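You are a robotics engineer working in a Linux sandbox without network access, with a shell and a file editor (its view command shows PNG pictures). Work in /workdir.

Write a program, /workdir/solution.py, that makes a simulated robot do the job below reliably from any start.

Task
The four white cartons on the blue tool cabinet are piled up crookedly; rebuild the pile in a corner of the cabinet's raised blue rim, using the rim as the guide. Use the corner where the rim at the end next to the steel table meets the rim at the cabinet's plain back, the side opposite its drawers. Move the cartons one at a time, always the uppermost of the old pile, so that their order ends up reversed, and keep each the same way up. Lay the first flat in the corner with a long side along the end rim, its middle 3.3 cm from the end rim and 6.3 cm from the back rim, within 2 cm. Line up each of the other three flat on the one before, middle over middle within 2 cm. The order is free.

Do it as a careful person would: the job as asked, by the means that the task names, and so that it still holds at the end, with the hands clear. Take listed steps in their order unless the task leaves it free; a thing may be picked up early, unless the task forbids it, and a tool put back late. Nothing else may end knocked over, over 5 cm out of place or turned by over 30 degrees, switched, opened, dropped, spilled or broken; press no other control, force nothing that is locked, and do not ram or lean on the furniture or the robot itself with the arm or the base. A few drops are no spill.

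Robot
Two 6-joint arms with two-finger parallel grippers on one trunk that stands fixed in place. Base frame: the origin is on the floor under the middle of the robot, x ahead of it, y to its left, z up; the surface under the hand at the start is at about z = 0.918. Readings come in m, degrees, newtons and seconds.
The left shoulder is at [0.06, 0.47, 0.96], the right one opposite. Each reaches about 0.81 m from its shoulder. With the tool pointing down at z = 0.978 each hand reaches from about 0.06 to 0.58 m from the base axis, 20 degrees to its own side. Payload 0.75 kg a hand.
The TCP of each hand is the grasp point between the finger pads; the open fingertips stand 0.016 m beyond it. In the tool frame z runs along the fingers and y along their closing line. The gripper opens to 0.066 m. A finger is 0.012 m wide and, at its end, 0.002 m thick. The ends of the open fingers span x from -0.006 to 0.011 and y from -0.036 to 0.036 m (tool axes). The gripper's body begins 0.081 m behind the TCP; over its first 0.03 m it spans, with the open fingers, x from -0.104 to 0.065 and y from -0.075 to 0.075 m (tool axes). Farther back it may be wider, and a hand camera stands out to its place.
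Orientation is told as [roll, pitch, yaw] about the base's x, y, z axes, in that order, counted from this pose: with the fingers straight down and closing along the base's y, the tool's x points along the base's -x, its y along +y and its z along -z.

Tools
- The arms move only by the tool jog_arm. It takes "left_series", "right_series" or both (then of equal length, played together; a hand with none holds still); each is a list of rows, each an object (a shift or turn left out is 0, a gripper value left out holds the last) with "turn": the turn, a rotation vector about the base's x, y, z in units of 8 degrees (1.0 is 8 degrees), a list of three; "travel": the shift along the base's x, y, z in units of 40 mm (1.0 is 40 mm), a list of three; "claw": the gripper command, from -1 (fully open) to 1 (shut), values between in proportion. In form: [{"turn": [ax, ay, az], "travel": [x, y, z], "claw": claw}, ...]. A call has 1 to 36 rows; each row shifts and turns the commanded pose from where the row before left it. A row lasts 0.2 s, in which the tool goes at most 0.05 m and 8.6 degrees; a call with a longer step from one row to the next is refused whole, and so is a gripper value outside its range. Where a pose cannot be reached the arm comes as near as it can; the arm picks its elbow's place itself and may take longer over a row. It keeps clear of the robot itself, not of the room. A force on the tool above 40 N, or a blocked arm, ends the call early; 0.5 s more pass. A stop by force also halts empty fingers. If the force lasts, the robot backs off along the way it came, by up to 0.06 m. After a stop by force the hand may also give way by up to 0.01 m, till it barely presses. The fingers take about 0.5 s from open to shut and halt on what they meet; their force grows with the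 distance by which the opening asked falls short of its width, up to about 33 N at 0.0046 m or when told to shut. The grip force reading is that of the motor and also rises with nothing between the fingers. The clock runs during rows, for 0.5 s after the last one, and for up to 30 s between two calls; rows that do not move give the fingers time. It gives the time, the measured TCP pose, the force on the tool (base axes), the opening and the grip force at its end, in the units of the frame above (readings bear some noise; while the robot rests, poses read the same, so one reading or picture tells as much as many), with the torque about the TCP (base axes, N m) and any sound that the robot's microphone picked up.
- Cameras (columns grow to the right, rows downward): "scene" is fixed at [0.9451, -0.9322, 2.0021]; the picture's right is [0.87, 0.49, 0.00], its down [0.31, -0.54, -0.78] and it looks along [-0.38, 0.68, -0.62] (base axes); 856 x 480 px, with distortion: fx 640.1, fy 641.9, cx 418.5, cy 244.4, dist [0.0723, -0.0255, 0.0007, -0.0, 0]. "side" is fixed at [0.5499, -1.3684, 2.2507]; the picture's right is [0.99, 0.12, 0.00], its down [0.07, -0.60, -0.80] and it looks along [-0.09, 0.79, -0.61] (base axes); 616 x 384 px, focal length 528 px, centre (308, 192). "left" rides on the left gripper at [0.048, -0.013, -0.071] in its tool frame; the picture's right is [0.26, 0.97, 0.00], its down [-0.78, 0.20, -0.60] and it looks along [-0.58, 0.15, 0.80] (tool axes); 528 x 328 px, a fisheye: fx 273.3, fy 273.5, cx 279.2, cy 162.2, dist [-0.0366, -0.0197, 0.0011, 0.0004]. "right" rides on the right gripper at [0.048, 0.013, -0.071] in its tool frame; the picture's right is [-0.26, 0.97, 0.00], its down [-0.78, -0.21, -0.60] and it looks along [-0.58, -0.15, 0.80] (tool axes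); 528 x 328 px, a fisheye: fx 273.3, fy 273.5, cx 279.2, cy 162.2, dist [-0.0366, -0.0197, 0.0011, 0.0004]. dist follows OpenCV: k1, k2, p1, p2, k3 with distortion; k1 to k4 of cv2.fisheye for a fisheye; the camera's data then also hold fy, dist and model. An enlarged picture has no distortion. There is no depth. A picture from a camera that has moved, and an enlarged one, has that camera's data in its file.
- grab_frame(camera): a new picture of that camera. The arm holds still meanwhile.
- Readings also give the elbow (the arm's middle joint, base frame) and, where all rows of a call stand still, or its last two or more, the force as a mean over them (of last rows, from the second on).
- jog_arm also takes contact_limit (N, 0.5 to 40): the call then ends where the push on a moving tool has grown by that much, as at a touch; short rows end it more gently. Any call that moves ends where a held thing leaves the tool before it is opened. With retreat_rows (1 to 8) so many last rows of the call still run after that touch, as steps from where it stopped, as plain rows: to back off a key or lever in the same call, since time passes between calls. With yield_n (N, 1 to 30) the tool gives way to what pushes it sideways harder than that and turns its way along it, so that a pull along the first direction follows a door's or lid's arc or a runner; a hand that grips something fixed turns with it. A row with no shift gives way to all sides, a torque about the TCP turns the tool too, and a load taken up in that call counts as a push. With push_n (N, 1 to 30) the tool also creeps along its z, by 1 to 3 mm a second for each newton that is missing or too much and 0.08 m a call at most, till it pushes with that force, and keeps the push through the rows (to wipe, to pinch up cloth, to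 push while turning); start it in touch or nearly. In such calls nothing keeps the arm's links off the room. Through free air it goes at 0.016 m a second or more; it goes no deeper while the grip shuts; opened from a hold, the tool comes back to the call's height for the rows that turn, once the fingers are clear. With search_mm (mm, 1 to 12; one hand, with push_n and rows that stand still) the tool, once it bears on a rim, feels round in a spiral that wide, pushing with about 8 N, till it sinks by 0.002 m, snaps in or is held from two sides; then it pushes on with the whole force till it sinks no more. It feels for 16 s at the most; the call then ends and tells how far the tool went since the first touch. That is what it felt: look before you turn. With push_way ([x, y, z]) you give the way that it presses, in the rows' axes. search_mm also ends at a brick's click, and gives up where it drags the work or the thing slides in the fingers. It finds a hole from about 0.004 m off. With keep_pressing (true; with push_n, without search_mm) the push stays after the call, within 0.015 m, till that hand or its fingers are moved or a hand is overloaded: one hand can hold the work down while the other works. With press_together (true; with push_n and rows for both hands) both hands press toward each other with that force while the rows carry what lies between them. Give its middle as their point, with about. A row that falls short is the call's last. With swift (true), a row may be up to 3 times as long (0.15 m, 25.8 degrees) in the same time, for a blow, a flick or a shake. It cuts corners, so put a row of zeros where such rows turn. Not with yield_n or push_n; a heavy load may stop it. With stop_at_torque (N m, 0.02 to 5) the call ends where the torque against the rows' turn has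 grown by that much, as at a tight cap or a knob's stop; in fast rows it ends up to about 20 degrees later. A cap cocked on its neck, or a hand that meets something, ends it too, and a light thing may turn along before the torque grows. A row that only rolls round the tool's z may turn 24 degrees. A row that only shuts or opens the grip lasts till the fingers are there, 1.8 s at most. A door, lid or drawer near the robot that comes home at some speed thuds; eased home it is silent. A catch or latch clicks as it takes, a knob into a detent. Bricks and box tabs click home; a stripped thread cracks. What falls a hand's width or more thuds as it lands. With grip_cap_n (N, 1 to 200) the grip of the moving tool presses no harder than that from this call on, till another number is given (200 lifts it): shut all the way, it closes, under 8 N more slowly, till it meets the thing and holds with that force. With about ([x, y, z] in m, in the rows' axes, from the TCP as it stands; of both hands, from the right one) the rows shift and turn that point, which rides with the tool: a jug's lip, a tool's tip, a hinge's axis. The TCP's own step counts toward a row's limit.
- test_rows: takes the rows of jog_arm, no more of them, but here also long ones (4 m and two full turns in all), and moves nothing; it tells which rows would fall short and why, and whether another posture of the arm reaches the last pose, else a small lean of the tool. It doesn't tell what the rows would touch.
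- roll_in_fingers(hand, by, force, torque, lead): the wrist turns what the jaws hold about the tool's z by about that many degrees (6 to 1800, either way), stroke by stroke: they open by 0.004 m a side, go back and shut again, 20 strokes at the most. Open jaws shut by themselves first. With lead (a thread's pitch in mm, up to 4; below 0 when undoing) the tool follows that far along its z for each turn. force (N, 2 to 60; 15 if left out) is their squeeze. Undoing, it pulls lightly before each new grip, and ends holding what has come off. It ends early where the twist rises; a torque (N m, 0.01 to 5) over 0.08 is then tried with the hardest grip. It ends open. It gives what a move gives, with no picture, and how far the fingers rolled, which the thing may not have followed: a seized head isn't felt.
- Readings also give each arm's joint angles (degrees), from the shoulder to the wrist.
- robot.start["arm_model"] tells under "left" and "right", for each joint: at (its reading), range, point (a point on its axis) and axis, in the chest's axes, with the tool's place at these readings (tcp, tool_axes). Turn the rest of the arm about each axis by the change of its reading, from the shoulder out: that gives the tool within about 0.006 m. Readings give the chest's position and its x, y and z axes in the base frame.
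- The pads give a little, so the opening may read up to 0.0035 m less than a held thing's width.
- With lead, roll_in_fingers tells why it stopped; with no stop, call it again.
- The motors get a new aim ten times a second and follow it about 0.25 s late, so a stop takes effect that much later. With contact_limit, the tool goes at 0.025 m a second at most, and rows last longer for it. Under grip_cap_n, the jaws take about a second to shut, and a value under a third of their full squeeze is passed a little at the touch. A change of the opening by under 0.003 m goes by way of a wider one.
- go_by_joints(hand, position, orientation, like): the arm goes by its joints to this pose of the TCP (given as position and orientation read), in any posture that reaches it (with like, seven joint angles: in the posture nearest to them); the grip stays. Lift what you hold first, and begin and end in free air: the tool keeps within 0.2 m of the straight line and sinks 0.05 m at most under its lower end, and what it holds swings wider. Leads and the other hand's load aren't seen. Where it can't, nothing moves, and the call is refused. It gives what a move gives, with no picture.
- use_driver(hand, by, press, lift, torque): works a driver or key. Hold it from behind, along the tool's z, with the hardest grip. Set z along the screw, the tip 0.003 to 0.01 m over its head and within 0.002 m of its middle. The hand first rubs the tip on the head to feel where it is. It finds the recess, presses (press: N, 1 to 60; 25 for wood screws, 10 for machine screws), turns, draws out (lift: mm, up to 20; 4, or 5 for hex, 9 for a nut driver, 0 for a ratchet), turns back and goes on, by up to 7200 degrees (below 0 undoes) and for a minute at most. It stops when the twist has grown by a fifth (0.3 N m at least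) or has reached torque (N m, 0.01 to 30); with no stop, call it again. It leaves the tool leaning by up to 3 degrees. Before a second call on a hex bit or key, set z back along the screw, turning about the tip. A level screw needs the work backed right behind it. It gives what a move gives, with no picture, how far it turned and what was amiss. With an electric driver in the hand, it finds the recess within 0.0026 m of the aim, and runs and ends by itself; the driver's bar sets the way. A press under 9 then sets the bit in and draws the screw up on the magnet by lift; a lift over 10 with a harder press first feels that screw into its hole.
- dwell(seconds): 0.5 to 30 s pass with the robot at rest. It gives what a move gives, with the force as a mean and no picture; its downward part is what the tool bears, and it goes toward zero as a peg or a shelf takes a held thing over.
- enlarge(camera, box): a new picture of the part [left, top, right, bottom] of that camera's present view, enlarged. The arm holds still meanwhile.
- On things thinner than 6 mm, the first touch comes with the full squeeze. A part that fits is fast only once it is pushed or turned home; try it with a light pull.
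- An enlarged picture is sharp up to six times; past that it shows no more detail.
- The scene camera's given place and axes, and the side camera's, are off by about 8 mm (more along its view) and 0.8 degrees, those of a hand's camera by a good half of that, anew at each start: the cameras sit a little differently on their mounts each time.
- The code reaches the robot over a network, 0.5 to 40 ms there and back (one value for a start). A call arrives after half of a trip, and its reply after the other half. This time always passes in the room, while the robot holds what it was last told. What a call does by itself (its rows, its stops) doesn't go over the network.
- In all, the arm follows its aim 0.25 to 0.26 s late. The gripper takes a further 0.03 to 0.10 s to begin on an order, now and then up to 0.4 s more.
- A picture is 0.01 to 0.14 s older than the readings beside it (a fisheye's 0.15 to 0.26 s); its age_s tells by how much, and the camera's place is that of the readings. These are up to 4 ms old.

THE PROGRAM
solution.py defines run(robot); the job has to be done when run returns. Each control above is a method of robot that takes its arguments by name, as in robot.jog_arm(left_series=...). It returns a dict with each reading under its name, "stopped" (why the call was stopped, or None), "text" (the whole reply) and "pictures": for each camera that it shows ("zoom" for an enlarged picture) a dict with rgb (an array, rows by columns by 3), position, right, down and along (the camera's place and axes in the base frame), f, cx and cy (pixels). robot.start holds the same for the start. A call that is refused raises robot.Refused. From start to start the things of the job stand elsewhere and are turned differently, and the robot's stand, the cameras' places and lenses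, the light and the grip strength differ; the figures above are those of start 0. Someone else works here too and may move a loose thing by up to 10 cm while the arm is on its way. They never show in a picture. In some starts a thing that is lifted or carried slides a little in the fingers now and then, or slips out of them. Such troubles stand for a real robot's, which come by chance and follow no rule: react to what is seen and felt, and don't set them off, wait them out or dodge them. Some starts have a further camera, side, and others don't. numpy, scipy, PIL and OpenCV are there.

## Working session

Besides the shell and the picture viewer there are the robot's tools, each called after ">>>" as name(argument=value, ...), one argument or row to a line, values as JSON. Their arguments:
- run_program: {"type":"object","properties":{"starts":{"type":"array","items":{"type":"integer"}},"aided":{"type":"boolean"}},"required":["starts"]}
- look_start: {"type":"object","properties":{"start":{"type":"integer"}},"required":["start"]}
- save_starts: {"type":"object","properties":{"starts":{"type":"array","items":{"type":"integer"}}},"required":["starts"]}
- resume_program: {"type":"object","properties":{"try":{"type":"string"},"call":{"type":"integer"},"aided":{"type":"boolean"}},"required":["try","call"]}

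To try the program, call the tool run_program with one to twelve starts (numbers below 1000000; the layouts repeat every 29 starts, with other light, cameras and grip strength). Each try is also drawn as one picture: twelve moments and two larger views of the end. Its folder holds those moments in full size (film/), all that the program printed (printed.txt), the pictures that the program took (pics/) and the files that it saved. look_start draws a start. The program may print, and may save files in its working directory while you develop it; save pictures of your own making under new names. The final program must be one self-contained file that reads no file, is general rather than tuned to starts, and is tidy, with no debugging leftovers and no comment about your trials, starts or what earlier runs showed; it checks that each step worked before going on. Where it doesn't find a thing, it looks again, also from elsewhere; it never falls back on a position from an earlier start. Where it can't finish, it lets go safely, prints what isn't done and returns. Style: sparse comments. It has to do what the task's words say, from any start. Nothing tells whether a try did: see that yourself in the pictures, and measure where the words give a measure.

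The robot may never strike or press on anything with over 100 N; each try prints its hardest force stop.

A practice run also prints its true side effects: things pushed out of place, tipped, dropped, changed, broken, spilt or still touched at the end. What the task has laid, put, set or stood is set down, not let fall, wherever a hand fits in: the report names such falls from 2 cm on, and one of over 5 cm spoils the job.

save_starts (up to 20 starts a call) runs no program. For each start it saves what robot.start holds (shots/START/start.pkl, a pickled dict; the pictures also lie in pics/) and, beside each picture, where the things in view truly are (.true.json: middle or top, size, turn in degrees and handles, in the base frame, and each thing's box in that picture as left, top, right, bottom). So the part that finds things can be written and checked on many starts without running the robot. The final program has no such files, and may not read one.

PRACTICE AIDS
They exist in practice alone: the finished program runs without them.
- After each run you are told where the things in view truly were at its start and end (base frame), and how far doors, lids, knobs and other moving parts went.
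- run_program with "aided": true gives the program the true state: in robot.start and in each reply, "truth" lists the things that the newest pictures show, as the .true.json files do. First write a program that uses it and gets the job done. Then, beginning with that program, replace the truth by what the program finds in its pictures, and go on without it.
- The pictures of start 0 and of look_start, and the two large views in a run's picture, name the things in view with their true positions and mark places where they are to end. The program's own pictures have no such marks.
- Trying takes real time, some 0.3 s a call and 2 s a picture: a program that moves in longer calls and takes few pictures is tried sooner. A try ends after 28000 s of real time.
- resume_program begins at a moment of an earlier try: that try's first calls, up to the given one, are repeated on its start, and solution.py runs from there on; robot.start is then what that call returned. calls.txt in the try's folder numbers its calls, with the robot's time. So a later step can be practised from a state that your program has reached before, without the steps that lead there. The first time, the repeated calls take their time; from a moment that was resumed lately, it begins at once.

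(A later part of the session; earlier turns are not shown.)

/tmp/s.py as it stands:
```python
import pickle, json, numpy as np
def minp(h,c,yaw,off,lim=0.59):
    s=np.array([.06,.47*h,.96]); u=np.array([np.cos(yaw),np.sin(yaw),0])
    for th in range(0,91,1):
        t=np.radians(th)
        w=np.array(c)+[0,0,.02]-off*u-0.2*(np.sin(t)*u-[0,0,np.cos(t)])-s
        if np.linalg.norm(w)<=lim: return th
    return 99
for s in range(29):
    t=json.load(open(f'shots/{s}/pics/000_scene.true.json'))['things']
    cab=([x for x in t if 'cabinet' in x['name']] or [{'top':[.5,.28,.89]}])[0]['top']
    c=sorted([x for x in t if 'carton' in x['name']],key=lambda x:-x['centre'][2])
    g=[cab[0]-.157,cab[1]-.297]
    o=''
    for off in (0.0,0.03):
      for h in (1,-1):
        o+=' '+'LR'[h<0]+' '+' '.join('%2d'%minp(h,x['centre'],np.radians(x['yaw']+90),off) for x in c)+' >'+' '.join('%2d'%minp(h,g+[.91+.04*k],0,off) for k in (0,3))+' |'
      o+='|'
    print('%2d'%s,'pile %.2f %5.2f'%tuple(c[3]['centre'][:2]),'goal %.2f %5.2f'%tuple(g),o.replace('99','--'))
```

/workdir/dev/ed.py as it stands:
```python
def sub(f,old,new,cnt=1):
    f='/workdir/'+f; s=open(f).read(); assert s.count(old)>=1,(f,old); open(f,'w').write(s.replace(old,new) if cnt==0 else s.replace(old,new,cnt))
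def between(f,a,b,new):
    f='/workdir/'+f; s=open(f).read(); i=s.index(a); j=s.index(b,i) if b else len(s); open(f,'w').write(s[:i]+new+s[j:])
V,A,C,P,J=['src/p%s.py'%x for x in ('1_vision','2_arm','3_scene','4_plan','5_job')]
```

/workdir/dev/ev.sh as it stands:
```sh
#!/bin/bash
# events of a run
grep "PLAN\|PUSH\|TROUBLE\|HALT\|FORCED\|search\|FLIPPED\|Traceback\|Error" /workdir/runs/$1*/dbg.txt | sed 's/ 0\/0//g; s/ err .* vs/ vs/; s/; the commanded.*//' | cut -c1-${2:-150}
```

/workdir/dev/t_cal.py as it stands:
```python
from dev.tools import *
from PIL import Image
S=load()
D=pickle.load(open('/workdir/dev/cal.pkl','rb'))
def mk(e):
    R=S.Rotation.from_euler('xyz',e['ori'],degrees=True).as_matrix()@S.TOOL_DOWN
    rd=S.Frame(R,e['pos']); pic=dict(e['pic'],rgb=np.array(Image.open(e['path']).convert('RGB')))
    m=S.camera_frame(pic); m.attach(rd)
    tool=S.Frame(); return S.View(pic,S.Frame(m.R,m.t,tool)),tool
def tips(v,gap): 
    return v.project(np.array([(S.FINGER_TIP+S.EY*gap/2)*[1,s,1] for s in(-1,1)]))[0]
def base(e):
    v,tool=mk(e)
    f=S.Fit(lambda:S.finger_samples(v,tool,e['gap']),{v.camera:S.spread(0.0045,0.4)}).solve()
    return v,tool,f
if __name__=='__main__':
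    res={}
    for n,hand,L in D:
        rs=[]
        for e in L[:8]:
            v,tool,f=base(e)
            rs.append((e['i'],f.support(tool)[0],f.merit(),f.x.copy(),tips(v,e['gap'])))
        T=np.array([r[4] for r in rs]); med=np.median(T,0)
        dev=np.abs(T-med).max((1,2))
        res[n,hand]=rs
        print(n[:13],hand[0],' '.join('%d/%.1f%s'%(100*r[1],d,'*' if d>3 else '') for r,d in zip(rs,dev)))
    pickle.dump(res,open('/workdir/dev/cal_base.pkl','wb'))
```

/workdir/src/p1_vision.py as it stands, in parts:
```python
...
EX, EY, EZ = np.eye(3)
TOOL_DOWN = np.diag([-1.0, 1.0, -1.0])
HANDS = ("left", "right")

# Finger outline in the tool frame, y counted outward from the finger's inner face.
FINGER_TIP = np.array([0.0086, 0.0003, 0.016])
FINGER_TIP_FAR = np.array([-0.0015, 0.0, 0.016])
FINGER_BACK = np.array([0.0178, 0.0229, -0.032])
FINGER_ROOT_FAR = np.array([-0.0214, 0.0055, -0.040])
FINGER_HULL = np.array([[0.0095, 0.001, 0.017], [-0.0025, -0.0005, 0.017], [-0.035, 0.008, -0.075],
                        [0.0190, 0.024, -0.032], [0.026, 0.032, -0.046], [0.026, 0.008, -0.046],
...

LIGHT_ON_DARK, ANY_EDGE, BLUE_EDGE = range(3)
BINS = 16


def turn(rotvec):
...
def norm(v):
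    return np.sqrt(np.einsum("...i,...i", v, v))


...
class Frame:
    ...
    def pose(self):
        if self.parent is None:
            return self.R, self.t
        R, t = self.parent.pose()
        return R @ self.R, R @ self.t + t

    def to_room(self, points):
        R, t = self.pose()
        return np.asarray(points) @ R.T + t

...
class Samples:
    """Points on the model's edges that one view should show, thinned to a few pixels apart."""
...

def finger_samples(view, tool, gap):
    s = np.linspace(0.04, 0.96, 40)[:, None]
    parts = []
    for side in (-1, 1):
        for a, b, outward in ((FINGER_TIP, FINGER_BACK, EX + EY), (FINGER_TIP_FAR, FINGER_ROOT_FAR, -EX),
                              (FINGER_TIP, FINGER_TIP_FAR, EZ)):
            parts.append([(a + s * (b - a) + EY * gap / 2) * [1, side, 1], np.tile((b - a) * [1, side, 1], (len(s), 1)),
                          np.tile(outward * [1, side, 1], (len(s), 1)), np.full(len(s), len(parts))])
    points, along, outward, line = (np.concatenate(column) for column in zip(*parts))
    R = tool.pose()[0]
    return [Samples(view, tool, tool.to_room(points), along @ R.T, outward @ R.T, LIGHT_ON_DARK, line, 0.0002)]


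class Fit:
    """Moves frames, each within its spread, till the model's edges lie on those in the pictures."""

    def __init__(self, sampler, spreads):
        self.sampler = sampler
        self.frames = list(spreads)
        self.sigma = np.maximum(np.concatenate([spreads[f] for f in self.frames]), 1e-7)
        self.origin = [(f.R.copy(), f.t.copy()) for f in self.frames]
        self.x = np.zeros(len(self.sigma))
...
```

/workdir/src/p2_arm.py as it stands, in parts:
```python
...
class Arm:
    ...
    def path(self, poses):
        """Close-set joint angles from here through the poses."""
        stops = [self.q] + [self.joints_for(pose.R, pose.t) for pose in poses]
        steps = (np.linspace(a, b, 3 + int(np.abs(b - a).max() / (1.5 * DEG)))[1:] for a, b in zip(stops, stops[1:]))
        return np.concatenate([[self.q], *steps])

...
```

View /workdir/view/s.png

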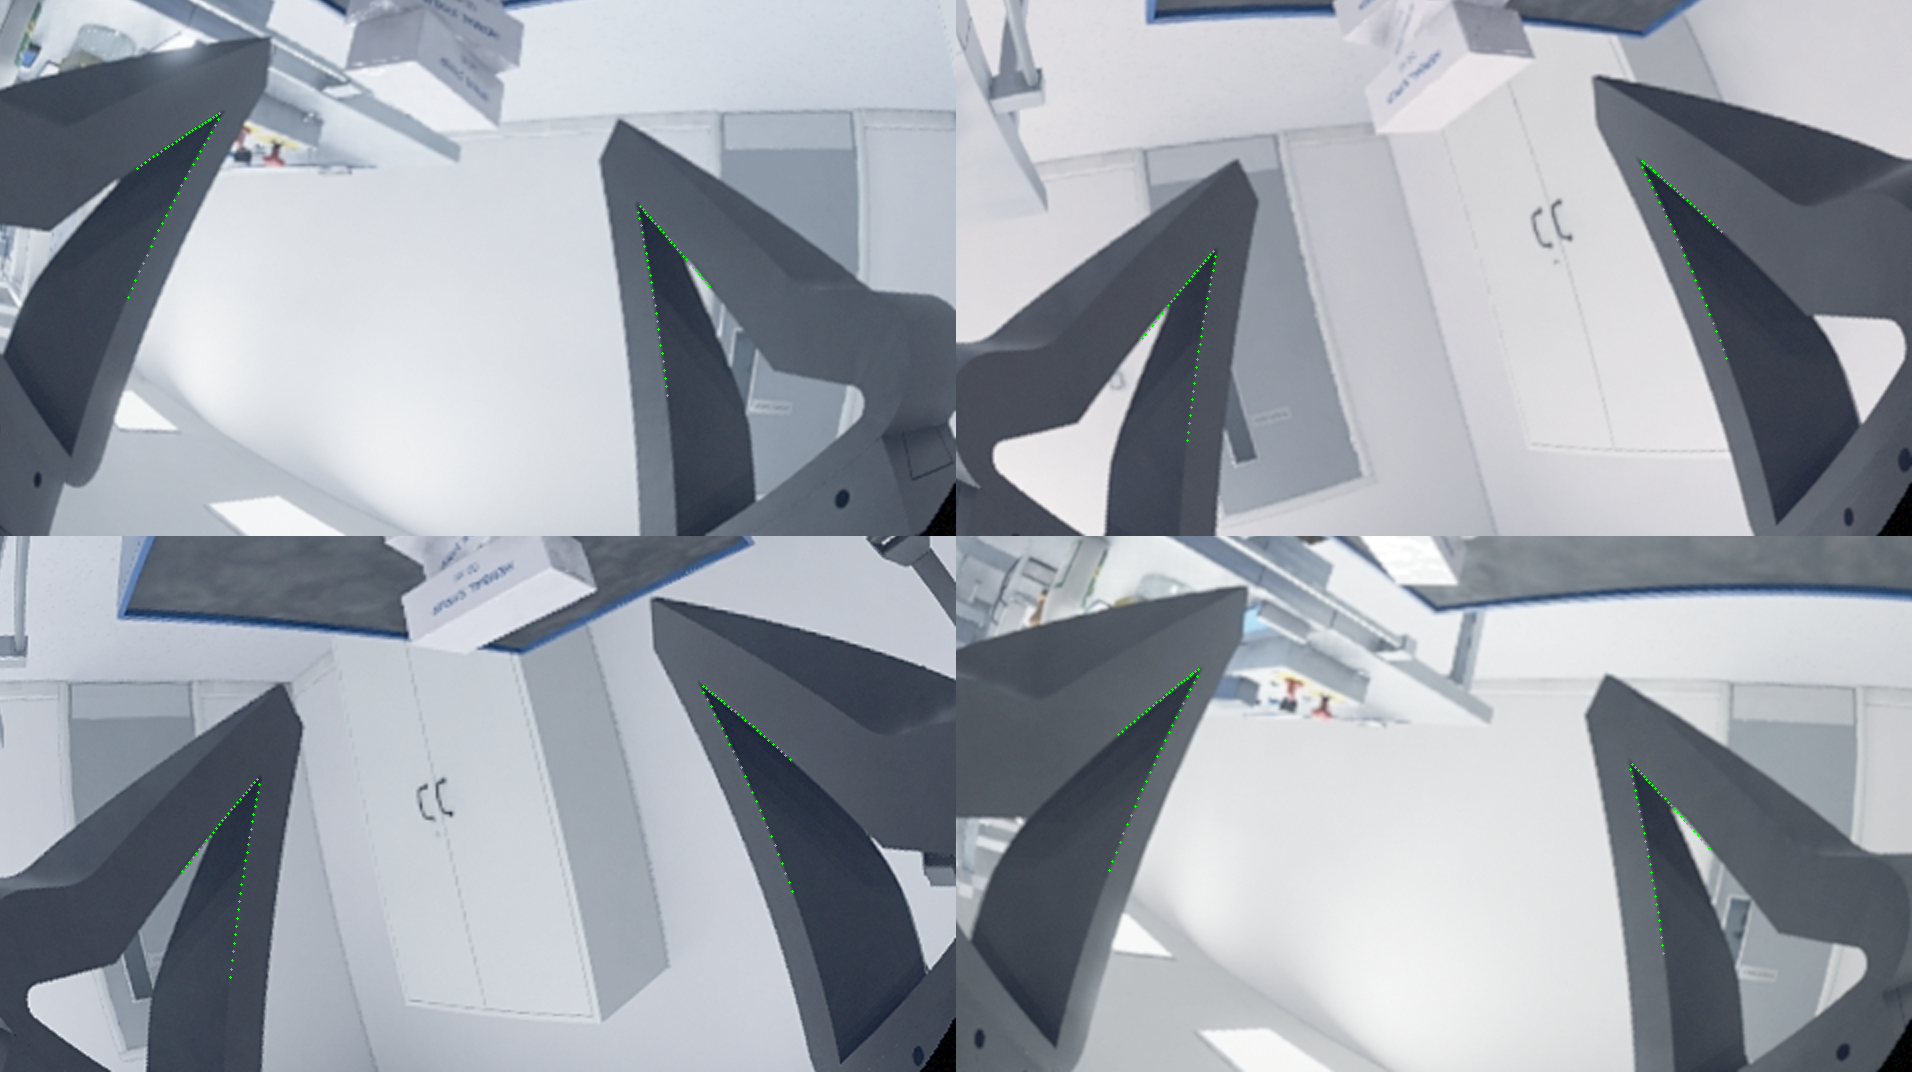

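```bash
cd /workdir && cp -r src src_v6 && cat > dev/_e.py <<'E'
from ed import *
sub(V,'''FINGER_HULL =''','''HOLLOW_TIP = np.array([0.0018, 0.0021, -0.002])
HOLLOW_ROOT = np.array([0.0072, 0.0045, -0.028])
HOLLOW_ROOT_FAR = np.array([-0.0098, 0.0052, -0.035])
FINGER_EDGES = ((FINGER_TIP, FINGER_BACK, EX + EY, LIGHT_ON_DARK), (FINGER_TIP_FAR, FINGER_ROOT_FAR, -EX, LIGHT_ON_DARK),
                (FINGER_TIP, FINGER_TIP_FAR, EZ, LIGHT_ON_DARK), (HOLLOW_TIP, HOLLOW_ROOT_FAR, -EX, LIGHT_ON_DARK),
                (HOLLOW_TIP, HOLLOW_ROOT, EX, ANY_EDGE))
FINGER_HULL =''')
sub(V,'''
LIGHT_ON_DARK, ANY_EDGE, BLUE_EDGE = range(3)
BINS = 16
''','')
sub(V,'''HANDS = ("left", "right")
''','''HANDS = ("left", "right")
LIGHT_ON_DARK, ANY_EDGE, BLUE_EDGE = range(3)
BINS = 16
''')
between(V,'def finger_samples','class Fit:','''def finger_samples(view, tool, gap):
    s = np.linspace(0.04, 0.96, 40)[:, None]
    parts = []
    for mirror, (a, b, lighter, kind) in itertools.product(([1, -1, 1], [1, 1, 1]), FINGER_EDGES):
        parts.append([(a + s * (b - a) + EY * gap / 2) * mirror, np.tile((b - a) * mirror, (len(s), 1)),
                      np.tile(lighter * mirror, (len(s), 1)), np.full(len(s), kind), np.full(len(s), len(parts))])
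    points, along, lighter, kind, line = (np.concatenate(column) for column in zip(*parts))
    R = tool.pose()[0]
    return [Samples(view, tool, tool.to_room(points), along @ R.T, lighter @ R.T, kind, line, 0.0002)]


''')
E
cd dev && python3 _e.py && cd .. && sed -i 's/\.solve()/.solve(*ARGS)/; s/^S=load()/S=load(); ARGS=eval(sys.argv[1]) if len(sys.argv)>1 else ()/' dev/t_cal.py && time ./py dev/t_cal.py > /tmp/c1.txt; grep -c '\*' /tmp/c1.txt; grep '\*\|312' /tmp/c1.txt; awk '{print $3}' /tmp/c1.txt | cut -d/ -f1 | sort -n | head -8 | xargs
```

```text
3
022_start2 l 99/0.1 99/0.1 99/0.0 74/0.1 99/0.5 96/0.5 50/12.1* 98/0.0
024_start309 r 96/0.1 98/0.1 99/0.2 50/25.6* 96/0.2 91/0.1 91/0.2 73/0.2
024_start312 l 100/0.2 95/0.2 95/0.3 73/0.1 90/0.1 83/0.2 86/0.1 87/0.1
024_start316 r 98/0.1 37/0.5 33/14.7* 36/14.7* 91/0.1 99/0.0 99/0.1 61/0.3
87 90 91 91 91 91 91 91
real	1m10.067s
user	1m9.984s
sys	0m0.877s
```

```bash
cd /workdir && cat > dev/t_desc.py <<'E'
from dev.tools import *
import os
rows=[]
for d in sorted(glob.glob('/workdir/runs/02[0-4]*'))+sorted(glob.glob('/workdir/runs/01[34]*')):
    if not os.path.exists(d+'/rec.pkl'): continue
    M=pickle.load(open(d+'/rec.pkl','rb'))['mov']
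    seq=[]
    for m in M:
        hand,q0,q1,qt,aR,at,by,miss,load,who=m
        if who=='shift' and not load and by[2]<-0.002 and np.linalg.norm(by[:2])<abs(by[2])*1.5:
            seq.append((by[2]*1000,miss[2]*1000))
        elif load or np.linalg.norm(by)>0.03:
            if seq: rows.append((os.path.basename(d),hand,seq)); seq=[]
print(len(rows))
allm=np.array([m for r in rows for b,m in r[2]])
print(np.percentile(allm,[1,10,50,90,99]))
for r in sorted(rows,key=lambda r:-max(m for b,m in r[2]))[:28]:
    print(r[0],r[1][0],' '.join('%.0f/%.1f'%x for x in r[2]))
E
./py dev/t_desc.py; sed -n 1,140p src/p4_plan.py
```

```text
331
[-5.79536108 -2.51725054 -0.15914189  2.29997985 11.06335024]
024_start312 l -15/11.5 -27/23.1 -24/22.4
024_start312 l -3/1.7 -14/11.0 -26/22.7 -24/-13.8
024_start312 l -7/2.0 -14/11.0 -26/21.7 -23/21.7
023_start229 l -8/1.9 -14/12.4 -21/19.8 -20/19.3
024_start312 l -14/11.5 -27/-10.9
024_start318 r -6/1.9 -14/-5.2 -10/11.0 -11/-3.9
013_start70 l -15/8.4 -17/-0.2
024_start310 r -6/7.1 -19/-3.9 -11/-0.0
014_start86 r -4/-3.3 -9/5.7 -21/-2.6
022_start5 r -5/-1.1 -11/5.4 -20/-5.0
023_start213 r -6/-2.3 -10/5.2 -20/-2.4
023_start222 r -6/1.6 -14/-4.4 -11/4.5 -5/4.9
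022_start5 r -9/4.8 -14/2.6
022_start5 r -14/-1.2 -14/4.7 -5/-2.6
024_start318 l -6/4.7 -17/-1.2 -14/-1.2
023_start213 r -5/1.1 -13/-0.4 -15/4.6 -5/-3.8
022_start6 l -4/-1.8 -10/4.5 -21/1.2 -20/-0.0
024_start318 l -4/4.4 -17/-1.2 -14/0.6
013_start66 r -5/4.3 -16/1.7 -11/-1.9
014_start66 r -4/4.2 -16/-3.2 -12/-1.2
024_start318 r -4/4.2 -16/-4.3 -11/0.6
020_start125 r -6/4.0 -16/0.3 -15/-4.7
024_start299 l -6/0.3 -12/-1.7 -13/3.8 -4/2.8
014_start73 l -6/-3.6 -10/3.7 -19/-3.7
023_start222 r -10/-4.1 -9/3.7 -13/-6.5
014_start83 r -5/3.7 -16/-2.9 -12/-0.9
023_start213 r -5/3.7 -16/-6.5
024_start309 r -4/3.7 -16/0.8 -10/-3.6


ENTRY = 0.012
HOVER = 0.04
LIFT = 0.03
REACH = 0.59
PUSH_GAP = 0.014


def hand_points(gap):
    finger = np.array([a + s * (b - a) for a, b in itertools.combinations(FINGER_HULL, 2) for s in (0.0, 0.3, 0.6, 1.0)])
    finger = np.unique(finger + EY * gap / 2, axis=0)
    return np.concatenate([finger, finger * [1, -1, 1], *(surface(*part) for part in HAND_PARTS)])


HAND_POINTS = hand_points(OPEN_GAP)
CARTON_POINTS = surface(CARTON)


def clearance(arm, R, t, obstacles, points=HAND_POINTS):
    """The least distance of hand and arm from the obstacles at each of a row of tool poses."""
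    hand = points @ np.swapaxes(R, 1, 2) + t[:, None]
    limbs = np.stack([end - back * axes[..., 2] for axes, end in links(arm.hand, arm.joints_for(R, t))[:2]
                      for back in np.arange(0, 0.3, 0.04)], 1)
    return np.min([np.minimum(box.distance(hand).min(1), box.distance(limbs).min(1) - 0.045) for box in obstacles], 0)


def raised(arm, pose, height):
    """The pose lifted, and drawn toward the shoulder as far as the arm's reach asks."""
    t = pose.t + EZ * height
    wrist = t - arm.rest.t - WRIST * (arm.rest.R.T @ pose.R)[:, 2] - SHOULDERS[arm.hand]
    excess = norm(wrist[:2]) - np.sqrt(max(REACH ** 2 - wrist[2] ** 2, 0))
    return Frame(pose.R, t - max(excess, 0) * unit(wrist * [1, 1, 0]))


def ways(arm, start, goal):
    """Ways to the goal: straight, sloping, over the top, round a corner, and with a step aside at either end."""
    def over(a, b, level):
        return [raised(arm, pose, level - pose.t[2]) for pose in (a, b)] + [goal]

    low, high = sorted((start, goal), key=lambda pose: pose.t[2])
    top = high.t[2]
    yield [goal]
    for share, rise in grid((0.25, 0.4, 0.55, 0.7), (0.0, 0.015)):
        R = turn(share * rotvec(low.R @ high.R.T)) @ high.R
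        yield [raised(arm, Frame(R, high.t + share * (low.t - high.t) * [1, 1, 0]), rise), goal]
    for rise in np.arange(0, 0.25, 0.03):
        yield over(start, goal, top + rise)
    for (near, far), share in itertools.product(((start, goal), (goal, start)), (0.6, 1.0)):
        yield [Frame(near.R, near.t + EY * share * (far.t - near.t)), goal]
    for length, rise, angle in grid((0.05, 0.1), (0.01, 0.05, 0.12), np.arange(8) * np.pi / 4):
        aside = length * turn(EZ * angle)[:, 0]
        yield over(Frame(start.R, start.t + aside), goal, top + rise)
        yield over(start, Frame(goal.R, goal.t + aside), top + rise)


def route(arm, goal, obstacles, wanted=0.03):
    """The first way to the goal that keeps its distance, or else the best one, bent till it keeps the most."""
    points = HAND_POINTS
    if arm.load is not None:
        points = np.concatenate([points, arm.tool.to_local(arm.load.to_room(CARTON_POINTS))])

    def judged(way):
        q = arm.path(way)
        room = joint_room(q)
        if room.min() < min(0, room[0], room[-1]) - 2 * DEG:
            return np.inf, np.inf, False, way
        R, t = arm.pose_at(q)
        clear = clearance(arm, R, t, obstacles, points)
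        # Next to a tight end the way may be as tight, but it has to widen from there.
        allowed = np.min([clear[i] + 0.15 * norm(t - t[i]) for i in (0, -1)], 0)
        short = np.maximum(np.minimum(wanted, allowed) - clear, 0)
        short = short.max() + short.mean()
        free = clear.min() > min(0.01, clear[0] - 0.003, clear[-1] - 0.003)
        return short + 0.02 * norm(np.diff(t, axis=0)).sum(), short, free, way

    best = (np.inf, np.inf, False, [goal])
    for way in ways(arm, Frame(*arm.tool.pose()), goal):
        outcome = judged(way)
        if outcome[1] < 0.005:
            return way
        best = min(best, outcome, key=lambda outcome: outcome[0])
    q = arm.path(best[-1])
    q, chance = q[np.linspace(0, len(q) - 1, 7).astype(int)[1:-1]], np.random.default_rng(0)
    bent = judged([*map(Frame, *arm.pose_at(q)), goal])
    for _ in range(300):
        bump = np.exp(-((np.arange(5) - chance.uniform(-1, 5)) / 1.2) ** 2)
        trial = q + np.outer(bump, chance.normal(size=6) * [1, 1, 1.5, 2, 2, 2]) * chance.choice((1.5, 4)) * DEG
        outcome = judged([*map(Frame, *arm.pose_at(trial)), goal])
        if outcome[0] < bent[0]:
            q, bent = trial, outcome
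        if bent[1] < 0.005:
            break
    *_, free, way = min(best, bent, key=lambda outcome: (not outcome[2], outcome[0]))
    if not free:
        raise Trouble(f"the {arm.hand} arm has no free way")
    return way


class Grips:
    """Ways to hold a carton, in its own frame: the tool's axes, the place of the pads and the axis between them."""

    def __init__(self, R, pad, across, cost):
        self.R, self.pad, self.across, self.cost = R, pad, across, cost

    @classmethod
    def every(cls):
        """On each of the four long faces, either way round: tilted, off the middle, leaning, deep or shallow."""
        pitch, offset, lean, depth = grid(np.arange(-15, 76, 5) * DEG, np.arange(-0.04, 0.041, 0.01),
                                          np.array([0, -5, 5]) * DEG, (0.021, 0.015)).T
        cost = (offset / 0.018) ** 2 + (lean / (3.5 * DEG)) ** 2 + (depth < 0.02)
        parts = []
        for roll, yaw in grid(np.arange(4) * np.pi / 2, (0, np.pi)):
            face = np.rint(turn(EX * roll) @ turn(EZ * yaw))
            pad = np.outer(-offset, EX) + np.outer(half_height(face.T) - depth, EZ)
            parts.append((face @ about(EY, -pitch) @ TOOL_DOWN @ about(EX, lean), pad @ face.T,
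                          np.tile(face[:, 1], (len(pad), 1)), cost))
        R, pad, across, cost = (np.concatenate(column) for column in zip(*parts))
        from_lens = Box(CARTON).distance(pad + R @ (LENS - PAD))
        return cls(R, pad, across, cost + (np.maximum(0.028 - from_lens, 0) / 0.006) ** 2)[np.flatnonzero(from_lens > 0.012)]

    @classmethod
    def present(cls, arm):
        R = arm.load.R.T
        return cls(R[None], (R @ (PAD - arm.load.t))[None], np.rint(R[None, :, 1]), np.zeros(1))

    def __getitem__(self, which):
        return Grips(*(column[np.atleast_1d(which)] for column in (self.R, self.pad, self.across, self.cost)))

    def approach(self, R):
        """With the carton turned by R: how far the pads are under its upper face, and the way out per metre of rise."""
        up = up_axis(R.reshape(-1, 3, 3)[0])
        back = unit((self.R[..., 2] * self.across).sum(-1, keepdims=True) * self.across - self.R[..., 2])
        return np.abs(up) @ CARTON / 2 - self.pad @ up, (back + up) / np.maximum(1 + back @ up, 0.1)[:, None]

    def poses(self, R, t, above=None):
        """Tool poses for carton poses by grips: holding, or with the pads so far above the carton."""
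        depth, away = self.approach(R)
        pad = self.pad if above is None else self.pad + (depth + above)[:, None] * away
        return R[..., None, :, :] @ self.R, (pad - self.R @ PAD) @ np.swapaxes(R, -1, -2) + t[..., None, :]
```

```bash
cd /workdir && dev/ev.sh 023_start229 130; n=$(grep -n "TROUBLE" runs/023_start229/dbg.txt | head -1 | cut -d: -f1); sed -n "$((n-28)),$((n+1))p" runs/023_start229/dbg.txt | cut -c1-170
```

```text
[  6   6.1] PLAN 0.6s #0 right grip 65/40/5/15 from 0.612 -0.014 1.030 -4 U to 0.341 -0.171 0.910 0 U direct
[  9  15.3] PLAN 0.7s #0 left grip 60/40/-5/21 from 0.612 -0.014 1.030 -4 U to 0.399 -0.041 0.910 0 U RELAY
[ 13  24.0] PLAN 0.6s #0 right grip 70/30/5/15 from 0.612 -0.014 1.030 -4 U to 0.341 -0.171 0.910 0 U direct
[ 30  50.3] TROUBLE the right arm was stopped in row 8 (right hand): the held thing left the tool
[ 37  58.7] search 10.3s   
[ 37  58.7] PLAN 0.6s #0 left grip 60/40/-5/15 from 0.610 -0.012 1.030 -4 U to 0.434 -0.041 0.910 0 U RELAY
[ 77 115.6] PLAN 0.1s #0 right grip 25/0/0/15 from 0.432 -0.030 0.910 4 U to 0.341 -0.171 0.910 0 U direct
[121 166.4] PLAN 0.3s #1 left grip 65/40/5/15 from 0.641 -0.029 0.990 106 U to 0.399 -0.041 0.910 -180 U RELAY
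[137 193.0] TROUBLE the fingers did not get round the carton
[141 200.3] search 1.6s   
[141 200.3] PLAN 0.4s #1 right grip 55/10/0/21 from 0.602 -0.008 0.990 -164 U to 0.341 -0.171 0.950 -180 U direct
[160 228.4] TROUBLE the right arm was stopped in row 16 (right hand): the held thing left the tool
[167 236.0] search 14.2s   
[167 236.0] PLAN 0.1s #1 right grip/0/21 from 0.404 -0.093 0.910 -173 U to 0.341 -0.171 0.950 0 U direct
[172 257.8] TROUBLE a carton has moved
[176 268.6] search 1.8s   
[176 268.6] PLAN 0.1s #1 right grip 20/0/0/21 from 0.446 -0.064 0.910 -173 U to 0.341 -0.171 0.950 0 U direct
[215 314.7] PLAN 0.3s #2 left grip 55/20/0/21 from 0.613 -0.013 0.950 162 U to 0.434 -0.041 0.910 -180 U RELAY
[250 363.8] PLAN 0.1s #2 right grip 25/0/0/21 from 0.437 -0.041 0.910 179 U to 0.341 -0.171 0.990 -180 U direct
[291 411.2] PLAN 0.7s #3 right grip 55/20/5/21 from 0.607 -0.013 0.910 0 U to 0.341 -0.171 1.030 0 U direct
[335 463.5] search 1.2s   
[  6   6.1]    0.607 -0.011 0.910 0.7 U  
[  6   6.1] PLAN 0.6s #0 right grip 65/40/5/15 from 0.612 -0.014 1.030 -4 U to 0.341 -0.171 0.910 0 U direct
[  7  14.3]    follow right by 271 183 13 miss 0.2 -0.3 -10.5 rot -0.7 1.6 0.5 bend 79 n 1
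[  9  15.3] calibrate right 0.99/112 5.5 4.5 -9.8 -0.2 -0.3 0.1
[  9  15.3] place_tool 0.2s 100/64 91/76 31/52 66/40 86/29  err -0.6 -2.9 4.9 r 4.7 2.0 -1.8  
[  9  15.3] PLAN 0.7s #0 left grip 60/40/-5/21 from 0.612 -0.014 1.030 -4 U to 0.399 -0.041 0.910 0 U RELAY
[ 10  19.7]    follow right by -269 -179 -13 miss 0.1 -0.3 10.1 rot 0.7 -1.5 -0.6 bend 90 n 1
[ 11  23.0]    follow left by 266 -187 17 miss -0.5 -0.8 -10.7 rot 0.1 0.8 0.4 bend 80 n 1
[ 13  24.0] calibrate left 1.00/131 -7.2 -4.4 0.0 -0.3 0.1 0.1
[ 13  24.0] place_tool 0.2s 100/70 82/72 41/48 68/43 86/39  err -7.7 -4.7 3.4 r 2.6 -1.8 -1.0  
[ 13  24.0] PLAN 0.6s #0 right grip 70/30/5/15 from 0.612 -0.014 1.030 -4 U to 0.341 -0.171 0.910 0 U direct
[ 14  28.3]    follow left by -257 193 -12 miss 1.0 -0.9 9.6 rot -0.2 -1.2 -0.2 bend 91 n 1
[ 15  32.7]    follow right by 400 361 -71 miss -0.8 3.1 -21.4 rot -2.2 1.2 0.9 bend 34 n 1
[ 19  33.7]    label 0.72 0.82 U 
[ 19  33.7] watch 1.1s 100/15 96/89 34/42 0/0 0/0 | 97/206 84/208 43/129 60/123 100/70 | 71/64 96/149 57/81 79/114 77/59  err -1.6 -9.0 -4.6 r 4.9 2.6 0.3  
[ 20  36.9]    follow right by 23 -1 -8 miss -0.1 0.5 -3.1 rot -0.0 0.3 0.4 bend 30 n 1
[ 22  37.9] watch 0.1s 100/13 99/79 31/49 0/0 0/0  err -1.7 -7.5 -4.6 r 4.9 2.6 -0.1  
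[ 23  39.4]    follow right by 1 -1 0 miss 0.6 -0.6 2.2 rot 0.1 -0.5 -0.1 bend 29 n 1
[ 23  39.4]    centred -0.6 mm in 1
[ 24  41.1]    follow right by 4 -0 -5 miss -0.5 -0.2 1.6 rot 0.4 -0.0 -0.1 bend 29 n 1
[ 24  41.1]    centred -0.8 mm in 0
[ 25  43.2]    follow right by 10 -1 -14 miss 0.1 -0.3 -0.8 rot -0.2 0.1 -0.0 bend 29 n 1
[ 25  43.2]    centred -1.1 mm in 0
[ 26  45.1]    follow right by 6 -0 -8 miss -0.9 -0.7 -0.4 rot 0.0 0.1 -0.0 bend 29 n 1
[ 28  46.1] watch 0.1s 70/17 98/76 23/70 0/0 0/0  err -1.4 -9.4 -5.5 r 5.1 2.3 -0.4  
[ 28  46.1]    centred -2.0 mm in 0
[ 29  47.8] claw 1.0 gap 0.0591
[ 30  50.3] !! jog_arm stopped in row 8 (right hand): the held thing left the tool; the commanded pose is now the measured one | time_s: 50.3 / left_position: [0.1354, 0.
[ 30  50.3] TROUBLE the right arm was stopped in row 8 (right hand): the held thing left the tool; the commanded pose is now the measured one
[ 30  50.3]    follow right by -3 -4 30 miss 1.5 1.3 -2.9 rot -0.4 0.1 -0.1 bend 25 n 1
```

```bash
cd /workdir && n=$(grep -n "did not get round" runs/023_start229/dbg.txt | head -1 | cut -d: -f1); sed -n "$((n-19)),$((n+1))p" runs/023_start229/dbg.txt | cut -c1-190; echo; grep -n "by.*-10 miss.* 11.0 " runs/024_start318/dbg.txt; n=$(grep -n "by.*-10 miss.* 11.0 " runs/024_start318/dbg.txt | head -1 | cut -d: -f1); sed -n "$((n-8)),$((n+6))p" runs/024_start318/dbg.txt | cut -c1-170
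```

```text
[119 166.4] watch 0.6s 100/34 100/85 0/23 0/0 0/0 | 100/125 93/148 0/0 0/0 0/0 | 88/104 64/144 0/0 0/0 0/0  err -6.9 -1.9 -1.7 r 3.8 2.1 -3.3  
[121 166.4] confirm 0.7s 99/182 0/0 57/145 51/146 99/116 | 76/76 0/0 66/99 78/128 78/110  
[121 166.4] PLAN 0.3s #1 left grip 65/40/5/15 from 0.641 -0.029 0.990 106 U to 0.399 -0.041 0.910 -180 U RELAY
[122 171.5]    follow right by -191 -195 183 miss 2.3 2.6 7.3 rot -0.1 -0.4 -0.2 bend 90 n 1
[123 176.4]    follow left by 485 -313 -116 miss 0.6 0.7 -23.1 rot 0.2 1.7 -0.0 bend 36 n 1
[127 177.4]    label  U 
[127 177.4] watch 1.2s 0/0 0/0 69/91 58/7 0/0 | 99/161 0/0 66/143 43/146 98/118 | 97/35 0/0 98/11 82/100 74/110  err -4.7 -4.4 -1.6 r 1.9 -2.6 0.6  
[128 180.4]    follow left by 7 -16 -3 miss 0.6 1.2 3.0 rot 0.2 0.0 0.2 bend 28 n 1
[130 181.4] watch 0.3s 0/0 0/0 74/89 100/2 0/0  err -4.9 -2.8 -1.2 r 1.8 -2.5 -0.0  
[131 183.1]    follow left by -1 -2 0 miss -0.5 -0.6 -2.0 rot 0.1 -0.0 -0.2 bend 29 n 1
[131 183.1]    centred -0.7 mm in 1
[132 185.0]    follow left by 2 -5 -8 miss 0.3 1.1 1.9 rot 0.0 -0.0 0.1 bend 27 n 1
[132 185.0]    centred -0.0 mm in 0
[133 187.1]    follow left by 2 -9 -14 miss 0.2 0.2 12.4 rot -1.4 -0.2 0.6 bend 26 n 1
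[133 187.1]    centred 0.3 mm in 0
[134 189.6]    follow left by 4 -13 -21 miss -0.2 -1.2 19.8 rot -2.2 -0.2 0.5 bend 21 n 1
[134 189.6]    centred -0.2 mm in 0
[135 192.0]    follow left by 4 -12 -20 miss -0.4 0.4 19.3 rot -1.2 -0.7 0.3 bend 15 n 1
[137 193.0] watch 0.1s 0/0 0/0 90/77 0/0 0/0  err -4.3 -4.1 0.2 r 1.1 -2.7 0.2  
[137 193.0] TROUBLE the fingers did not get round the carton
[138 195.4]    follow left by -21 12 50 miss 1.0 -0.1 -47.4 rot 4.2 1.5 -1.2 bend 28 n 1

92:[100 141.0]    follow right by 5 1 -10 miss 0.9 -0.8 11.0 rot 0.4 -0.3 -0.4 bend 35 n 1
[ 94 131.1] watch 1.0s 100/71 0/0 99/97 83/4 0/0 | 98/232 0/0 94/180 89/133 100/99 | 99/113 100/34 98/151 89/98 99/94  err -1.6 7.4 2.0 r 1.9 -0.6 1.5  
[ 95 134.0]    follow right by 12 1 -12 miss -0.8 0.3 -0.0 rot 0.1 -0.1 0.3 bend 36 n 1
[ 97 135.0] watch 0.1s 100/65 0/0 97/106 100/4 0/0  err -1.4 8.3 2.0 r 1.8 -0.5 1.4  
[ 97 135.0]    centred 0.4 mm in 0
[ 98 136.9]    follow right by 3 1 -6 miss -1.0 0.0 1.9 rot 0.3 -0.0 0.1 bend 36 n 1
[ 98 136.9]    centred 0.8 mm in 0
[ 99 139.0]    follow right by 7 2 -14 miss -0.4 0.1 -5.2 rot -0.2 0.2 0.1 bend 36 n 1
[ 99 139.0]    centred 1.0 mm in 0
[100 141.0]    follow right by 5 1 -10 miss 0.9 -0.8 11.0 rot 0.4 -0.3 -0.4 bend 35 n 1
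[100 141.0]    centred -0.1 mm in 0
[101 143.1]    follow right by 6 2 -11 miss -0.5 0.6 -3.9 rot 0.2 -0.1 0.1 bend 35 n 1
[103 144.1] watch 0.2s 99/54 0/0 98/72 92/44 85/8  err -1.6 7.8 1.3 r 1.9 -0.5 1.2  
[103 144.1]    centred 0.2 mm in 0
[104 145.8] claw 1.0 gap 0.0587
[105 148.0]    follow right by 0 0 30 miss 0.5 -0.7 0.3 rot 0.1 0.2 -0.2 bend 29 n 1
```

```bash
cd /workdir && sed -n 140,318p src/p4_plan.py; grep -h TROUBLE runs/02[034]*/dbg.txt runs/01[34]*/dbg.txt | cut -c13-75 | sed 's/row [0-9]*//; s/left\|right//g' | sort | uniq -c | sort -rn
```

```text
        return R[..., None, :, :] @ self.R, (pad - self.R @ PAD) @ np.swapaxes(R, -1, -2) + t[..., None, :]

    def on(self, carton, above=None):
        R, t = self.poses(carton.R, carton.t, above)
        return Frame(R[0], t[0])

    def awkwardness(self, R):
        """Grows with the tool's tilt on a carton turned by R; endless where the grip does not come from above."""
        up, depth = up_axis(R), self.approach(R)[0]
        pitch = np.arctan2(-self.R[..., 0] @ up, -self.R[..., 2] @ up) / DEG
        usable = (np.abs(self.across @ up) < 0.5) & (depth > 0.004) & (depth < 0.055) & (pitch > -62) & (pitch < 78)
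        return np.where(usable, ((pitch - 15) / 42) ** 2 + (np.maximum(pitch - 45, 0) / 11) ** 2 + (depth / 0.04) ** 4, np.inf)

    def strain(self, arm, R, t):
        """Grows as the arm has to stretch; endless where it cannot reach."""
        q = np.stack([arm.joints_for(*self.poses(R, t, above)) for above in (None, ENTRY)])
        bend = q[..., 2].min(0) / DEG
        cost = (np.maximum(48 - bend, 0) / 12) ** 2 + (np.maximum(36 - bend, 0) / 4) ** 2
        return np.where(joint_room(q).min(0) > 0, cost, np.inf)

    def fit(self, arm, carton, obstacles, margin=0.008):
        """Which of the grips get to the carton and away from it without touching anything."""
        free = np.arange(len(self.R))
        for above in (None, ENTRY, HOVER):
            if len(free):
                R, t = self[free].poses(carton.R, carton.t, above)
                free = free[(clearance(arm, R, t, obstacles) > margin) & (clearance(arm, R, t, [carton]) > -0.002)]
        return np.isin(np.arange(len(self.R)), free)


GRIPS = Grips.every()


def both_ways(carton):
    return [Box(CARTON, carton.R @ turn(EZ * angle), carton.t) for angle in (0, np.pi)]


def handy_grips(arm, poses, obstacles, most, lies=()):
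    """The best grips that serve at all these poses of a carton, and also in these lies, with what each costs."""
    cost = GRIPS.cost + sum(GRIPS.awkwardness(R) for R in (*lies, *(pose.R for pose in poses)))
    usable = np.flatnonzero(np.isfinite(cost))
    for pose in poses:
        cost[usable] += GRIPS[usable].strain(arm, pose.R, pose.t)
    usable = np.argsort(cost)[:np.isfinite(cost).sum()]
    chosen = np.zeros(0, int)
    for first in range(0, len(usable), 40):
        some = usable[first:first + 40]
        for pose in poses:
            some = some[GRIPS[some].fit(arm, pose, obstacles)]
        chosen = np.r_[chosen, some][:most]
        if len(chosen) == most:
            break
    return GRIPS[chosen], cost[chosen]


def direct_moves(scene, carton, goal):
    for arm, target in itertools.product(scene.arms, both_ways(goal)):
        grips, cost = handy_grips(arm, [carton, target], scene.obstacles(carton), 1)
        if len(cost):
            yield cost[0], arm, grips, target


def free_spots(scene, carton, lie):
    """Poses on the mat for a carton in this lie that keep off the rim, the corner and the other cartons."""
    table = grid(np.linspace(-0.17, 0.11, 9), np.linspace(-0.27, 0.27, 17), np.arange(0, 360, 15) * DEG)
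    R = scene.cabinet.R @ about(EZ, table[:, 2]) @ lie
    t = scene.cabinet.to_room(np.c_[table[:, :2], np.full(len(table), half_height(lie))])
    outline = surface(CARTON, step=0.04) @ np.swapaxes(R, 1, 2) + t[:, None]
    free = scene.cabinet.over_mat(outline, -0.014).all(1)
    for other in (*scene.others(carton), scene.corner()):
        free &= other.distance(outline).min(1) > 0.05
    cost = (norm(t - carton.pose()[1]) / 0.3) ** 2 + np.sin(table[:, 2]) ** 2 + ~scene.cabinet.over_mat(outline, -0.04).all(1)
    return R[free], t[free], cost[free]


def best_spot(spots, visits, obstacles):
    """The cheapest spot that each visit (arm, grips, their costs) can get at, with its cost and the first grip."""
    R, t, spot_cost = spots
    total = spot_cost + sum(cost.min(1) for _, _, cost in visits)
    for i in np.argsort(total)[:min(np.isfinite(total).sum(), 80)]:
        spot, chosen = Box(CARTON, R[i], t[i]), []
        for arm, grips, cost in visits:
            some = np.argsort(cost[i])[:min(np.isfinite(cost[i]).sum(), 6)]
            chosen += [(cost[i, j], arm, grips[j]) for j in some[grips[some].fit(arm, spot, obstacles)][:1]]
        if len(chosen) == len(visits):
            return spot_cost[i] + sum(choice[0] for choice in chosen), *chosen[0][1:], spot
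    return None


def moves_aside(scene, carton, lie, onward):
    """Moves that set the carton on the mat in this lie, such that one more move gets it to one of onward (poses, lies)."""
    (R, t, spot_cost), obstacles = free_spots(scene, carton, lie), scene.obstacles(carton)
    if not onward:
        spot_cost = spot_cost + (norm(t - scene.corner().t) / 0.2) ** 2 + 9 * (norm(t - carton.t) < 0.06)

    def visits(ends):
        for arm, (poses, lies) in itertools.product(scene.arms, ends):
            grips, cost = handy_grips(arm, poses, obstacles, 40, (lie, *lies))
            if len(cost):
                yield arm, grips, cost + grips.strain(arm, R, t)

    legs = [visits(ends) for ends in ([([carton], [])], onward) if ends]
    moves = (best_spot((R, t, spot_cost), pair, obstacles) for pair in itertools.product(*legs))
    return [move for move in moves if move is not None]


def plan_move(scene, carton, goal, detour):
    """The arm, the grip and the carton's next pose on its way to the goal, or just out of the way.

    A carton that has turned over is first stood on end, from where it can be laid the right way up.
    """
    moves, to_goal = [], []
    if goal is not None:
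        moves, to_goal = list(direct_moves(scene, carton, goal)), [([pose], []) for pose in both_ways(goal)]
    if min((move[0] for move in moves), default=np.inf) > detour:
        moves += [(cost + detour, *rest) for cost, *rest in moves_aside(scene, carton, UPRIGHT, to_goal)]
    standing, as_it_is = [ON_END, ON_END.T], [levelled(carton.R)]
    for lies, onward in ((standing, to_goal), ([UPRIGHT], []), (standing, []),
                         (as_it_is, [([], [lie]) for lie in standing]), (as_it_is, [])):
        moves = moves or [move for lie in lies for move in moves_aside(scene, carton, lie, onward)]
    return min(moves, key=lambda move: move[0])[1:] if moves else None


def strokes(scene, arm, carton, way):
    """Rows of tool poses that come down behind the carton and push it by way, each with its cost."""
    along = unit(way)
    reach = np.max((carton.t - carton.corners()) @ along)
    heading, pitch, lean, aside = grid(np.arange(-180, 180, 22.5) * DEG, np.arange(-30, 61, 15) * DEG,
                                       np.arange(-30, 31, 15) * DEG, (0, -0.008, 0.008)).T
    R = about(EZ, np.arctan2(along[1], along[0]) + heading) @ about(EX, lean) @ about(EY, -pitch) @ TOOL_DOWN
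    touch = np.r_[carton.t[:2], MAT_Z + 0.023] - reach * along + np.outer(aside, np.cross(EZ, along)) - R @ PAD
    steps = [-0.02 * along + 0.07 * EZ, -0.02 * along, way / 2, way, way - 0.015 * along, way - 0.02 * along + 0.07 * EZ]
    cost = ((pitch / DEG - 15) / 40) ** 2 + (lean / (20 * DEG)) ** 2 + (aside / 0.005) ** 2 + 4 * np.sin(heading) ** 2
    free = np.flatnonzero(np.min([joint_room(arm.joints_for(R, touch + step)) for step in steps], 0) > 0)
    for i, step in enumerate(steps):
        obstacles = scene.obstacles(None if i < 2 else carton)
        clear = clearance(arm, R[free], touch[free] + step, obstacles, hand_points(PUSH_GAP))
        cost[free] += (0.015 / np.maximum(clear, 0.001)) ** 2
        free = free[clear > 0.007]
    return [(cost[j], [Frame(R[j], touch[j] + step) for step in steps]) for j in free]


def plan_push(scene, carton):
    """The arm, the stroke and the shift that push a carton out of a spot too tight for a grip."""
    obstacles, pushes = scene.obstacles(carton), []
    outline = carton.to_room(CARTON_POINTS)
    along = unit(carton.R[:, 0] * [1, 1, 0])
    for sign in (-1, 1):
        for length in np.arange(0.01, 0.2, 0.01):
            way = sign * length * along
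            if not scene.cabinet.over_mat(outline + way, 0.004).all() or any(
                    other.distance(outline + way).min() < min(other.distance(outline).min(), 0.002) - 0.004
                    for other in scene.others(carton)):
                break
            short = Box(CARTON, carton.R, carton.t + 0.8 * way)
            if length > 0.035 and any((handy_grips(arm, [short], obstacles, 1)[1] < 6).any() for arm in scene.arms):
                pushes += [(cost + length / 0.05, arm, poses, way) for arm in scene.arms
                           for cost, poses in strokes(scene, arm, carton, way)]
                break
    return min(pushes, key=lambda push: push[0])[1:] if pushes else None


def parking(arm):
    shoulder = SHOULDERS[arm.hand]
    return Frame(TOOL_DOWN, shoulder + [0.07, -0.1 * np.sign(shoulder[1]), 0.2])


def lookouts(arm, target, obstacles, pitch=None):
    """Free tool poses from which the hand camera looks toward the target, the handiest first."""
    found = []
    for bearing, radius in grid(np.arange(-80, 81, 20) * DEG, (0.2, 0.3, 0.4)):
        wrist = SHOULDERS[arm.hand] + [radius * np.cos(bearing), radius * np.sin(bearing), 0.36]
        way = target - wrist
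        tilt = np.clip(np.arctan2(norm(way[:2]), -way[2] - 0.13) - 37 * DEG, 0, None) if pitch is None else pitch
        R = turn(EZ * np.arctan2(way[1], way[0])) @ turn(-EY * tilt) @ TOOL_DOWN
        pose = Frame(R, wrist + WRIST * R[:, 2])
        if joint_room(arm.joints_for(R, pose.t)) > 0 and clearance(arm, R[None], pose.t[None], obstacles)[0] > 0.05:
            found.append((abs(norm(way[:2]) - 0.4) + radius / 2, pose))
    return [pose for _, pose in sorted(found, key=lambda f: f[0])]
     15 TROUBLE the carton is not seen between the fingers
      7 TROUBLE the  arm was stopped in  ( hand): the he
      6 TROUBLE the  arm was stopped in  ( hand): the hel
      6 TROUBLE the  arm was stopped in  ( hand): the h
      5 TROUBLE a carton is not where it was
      2 TROUBLE the  arm was stopped in  ( hand): the forc
      2 TROUBLE a carton has moved
      1 TROUBLE the fingers did not get round the carton
      1 TROUBLE the  arm was stopped in  ( hand): the held
      1 TROUBLE a carton has  the fingers
```

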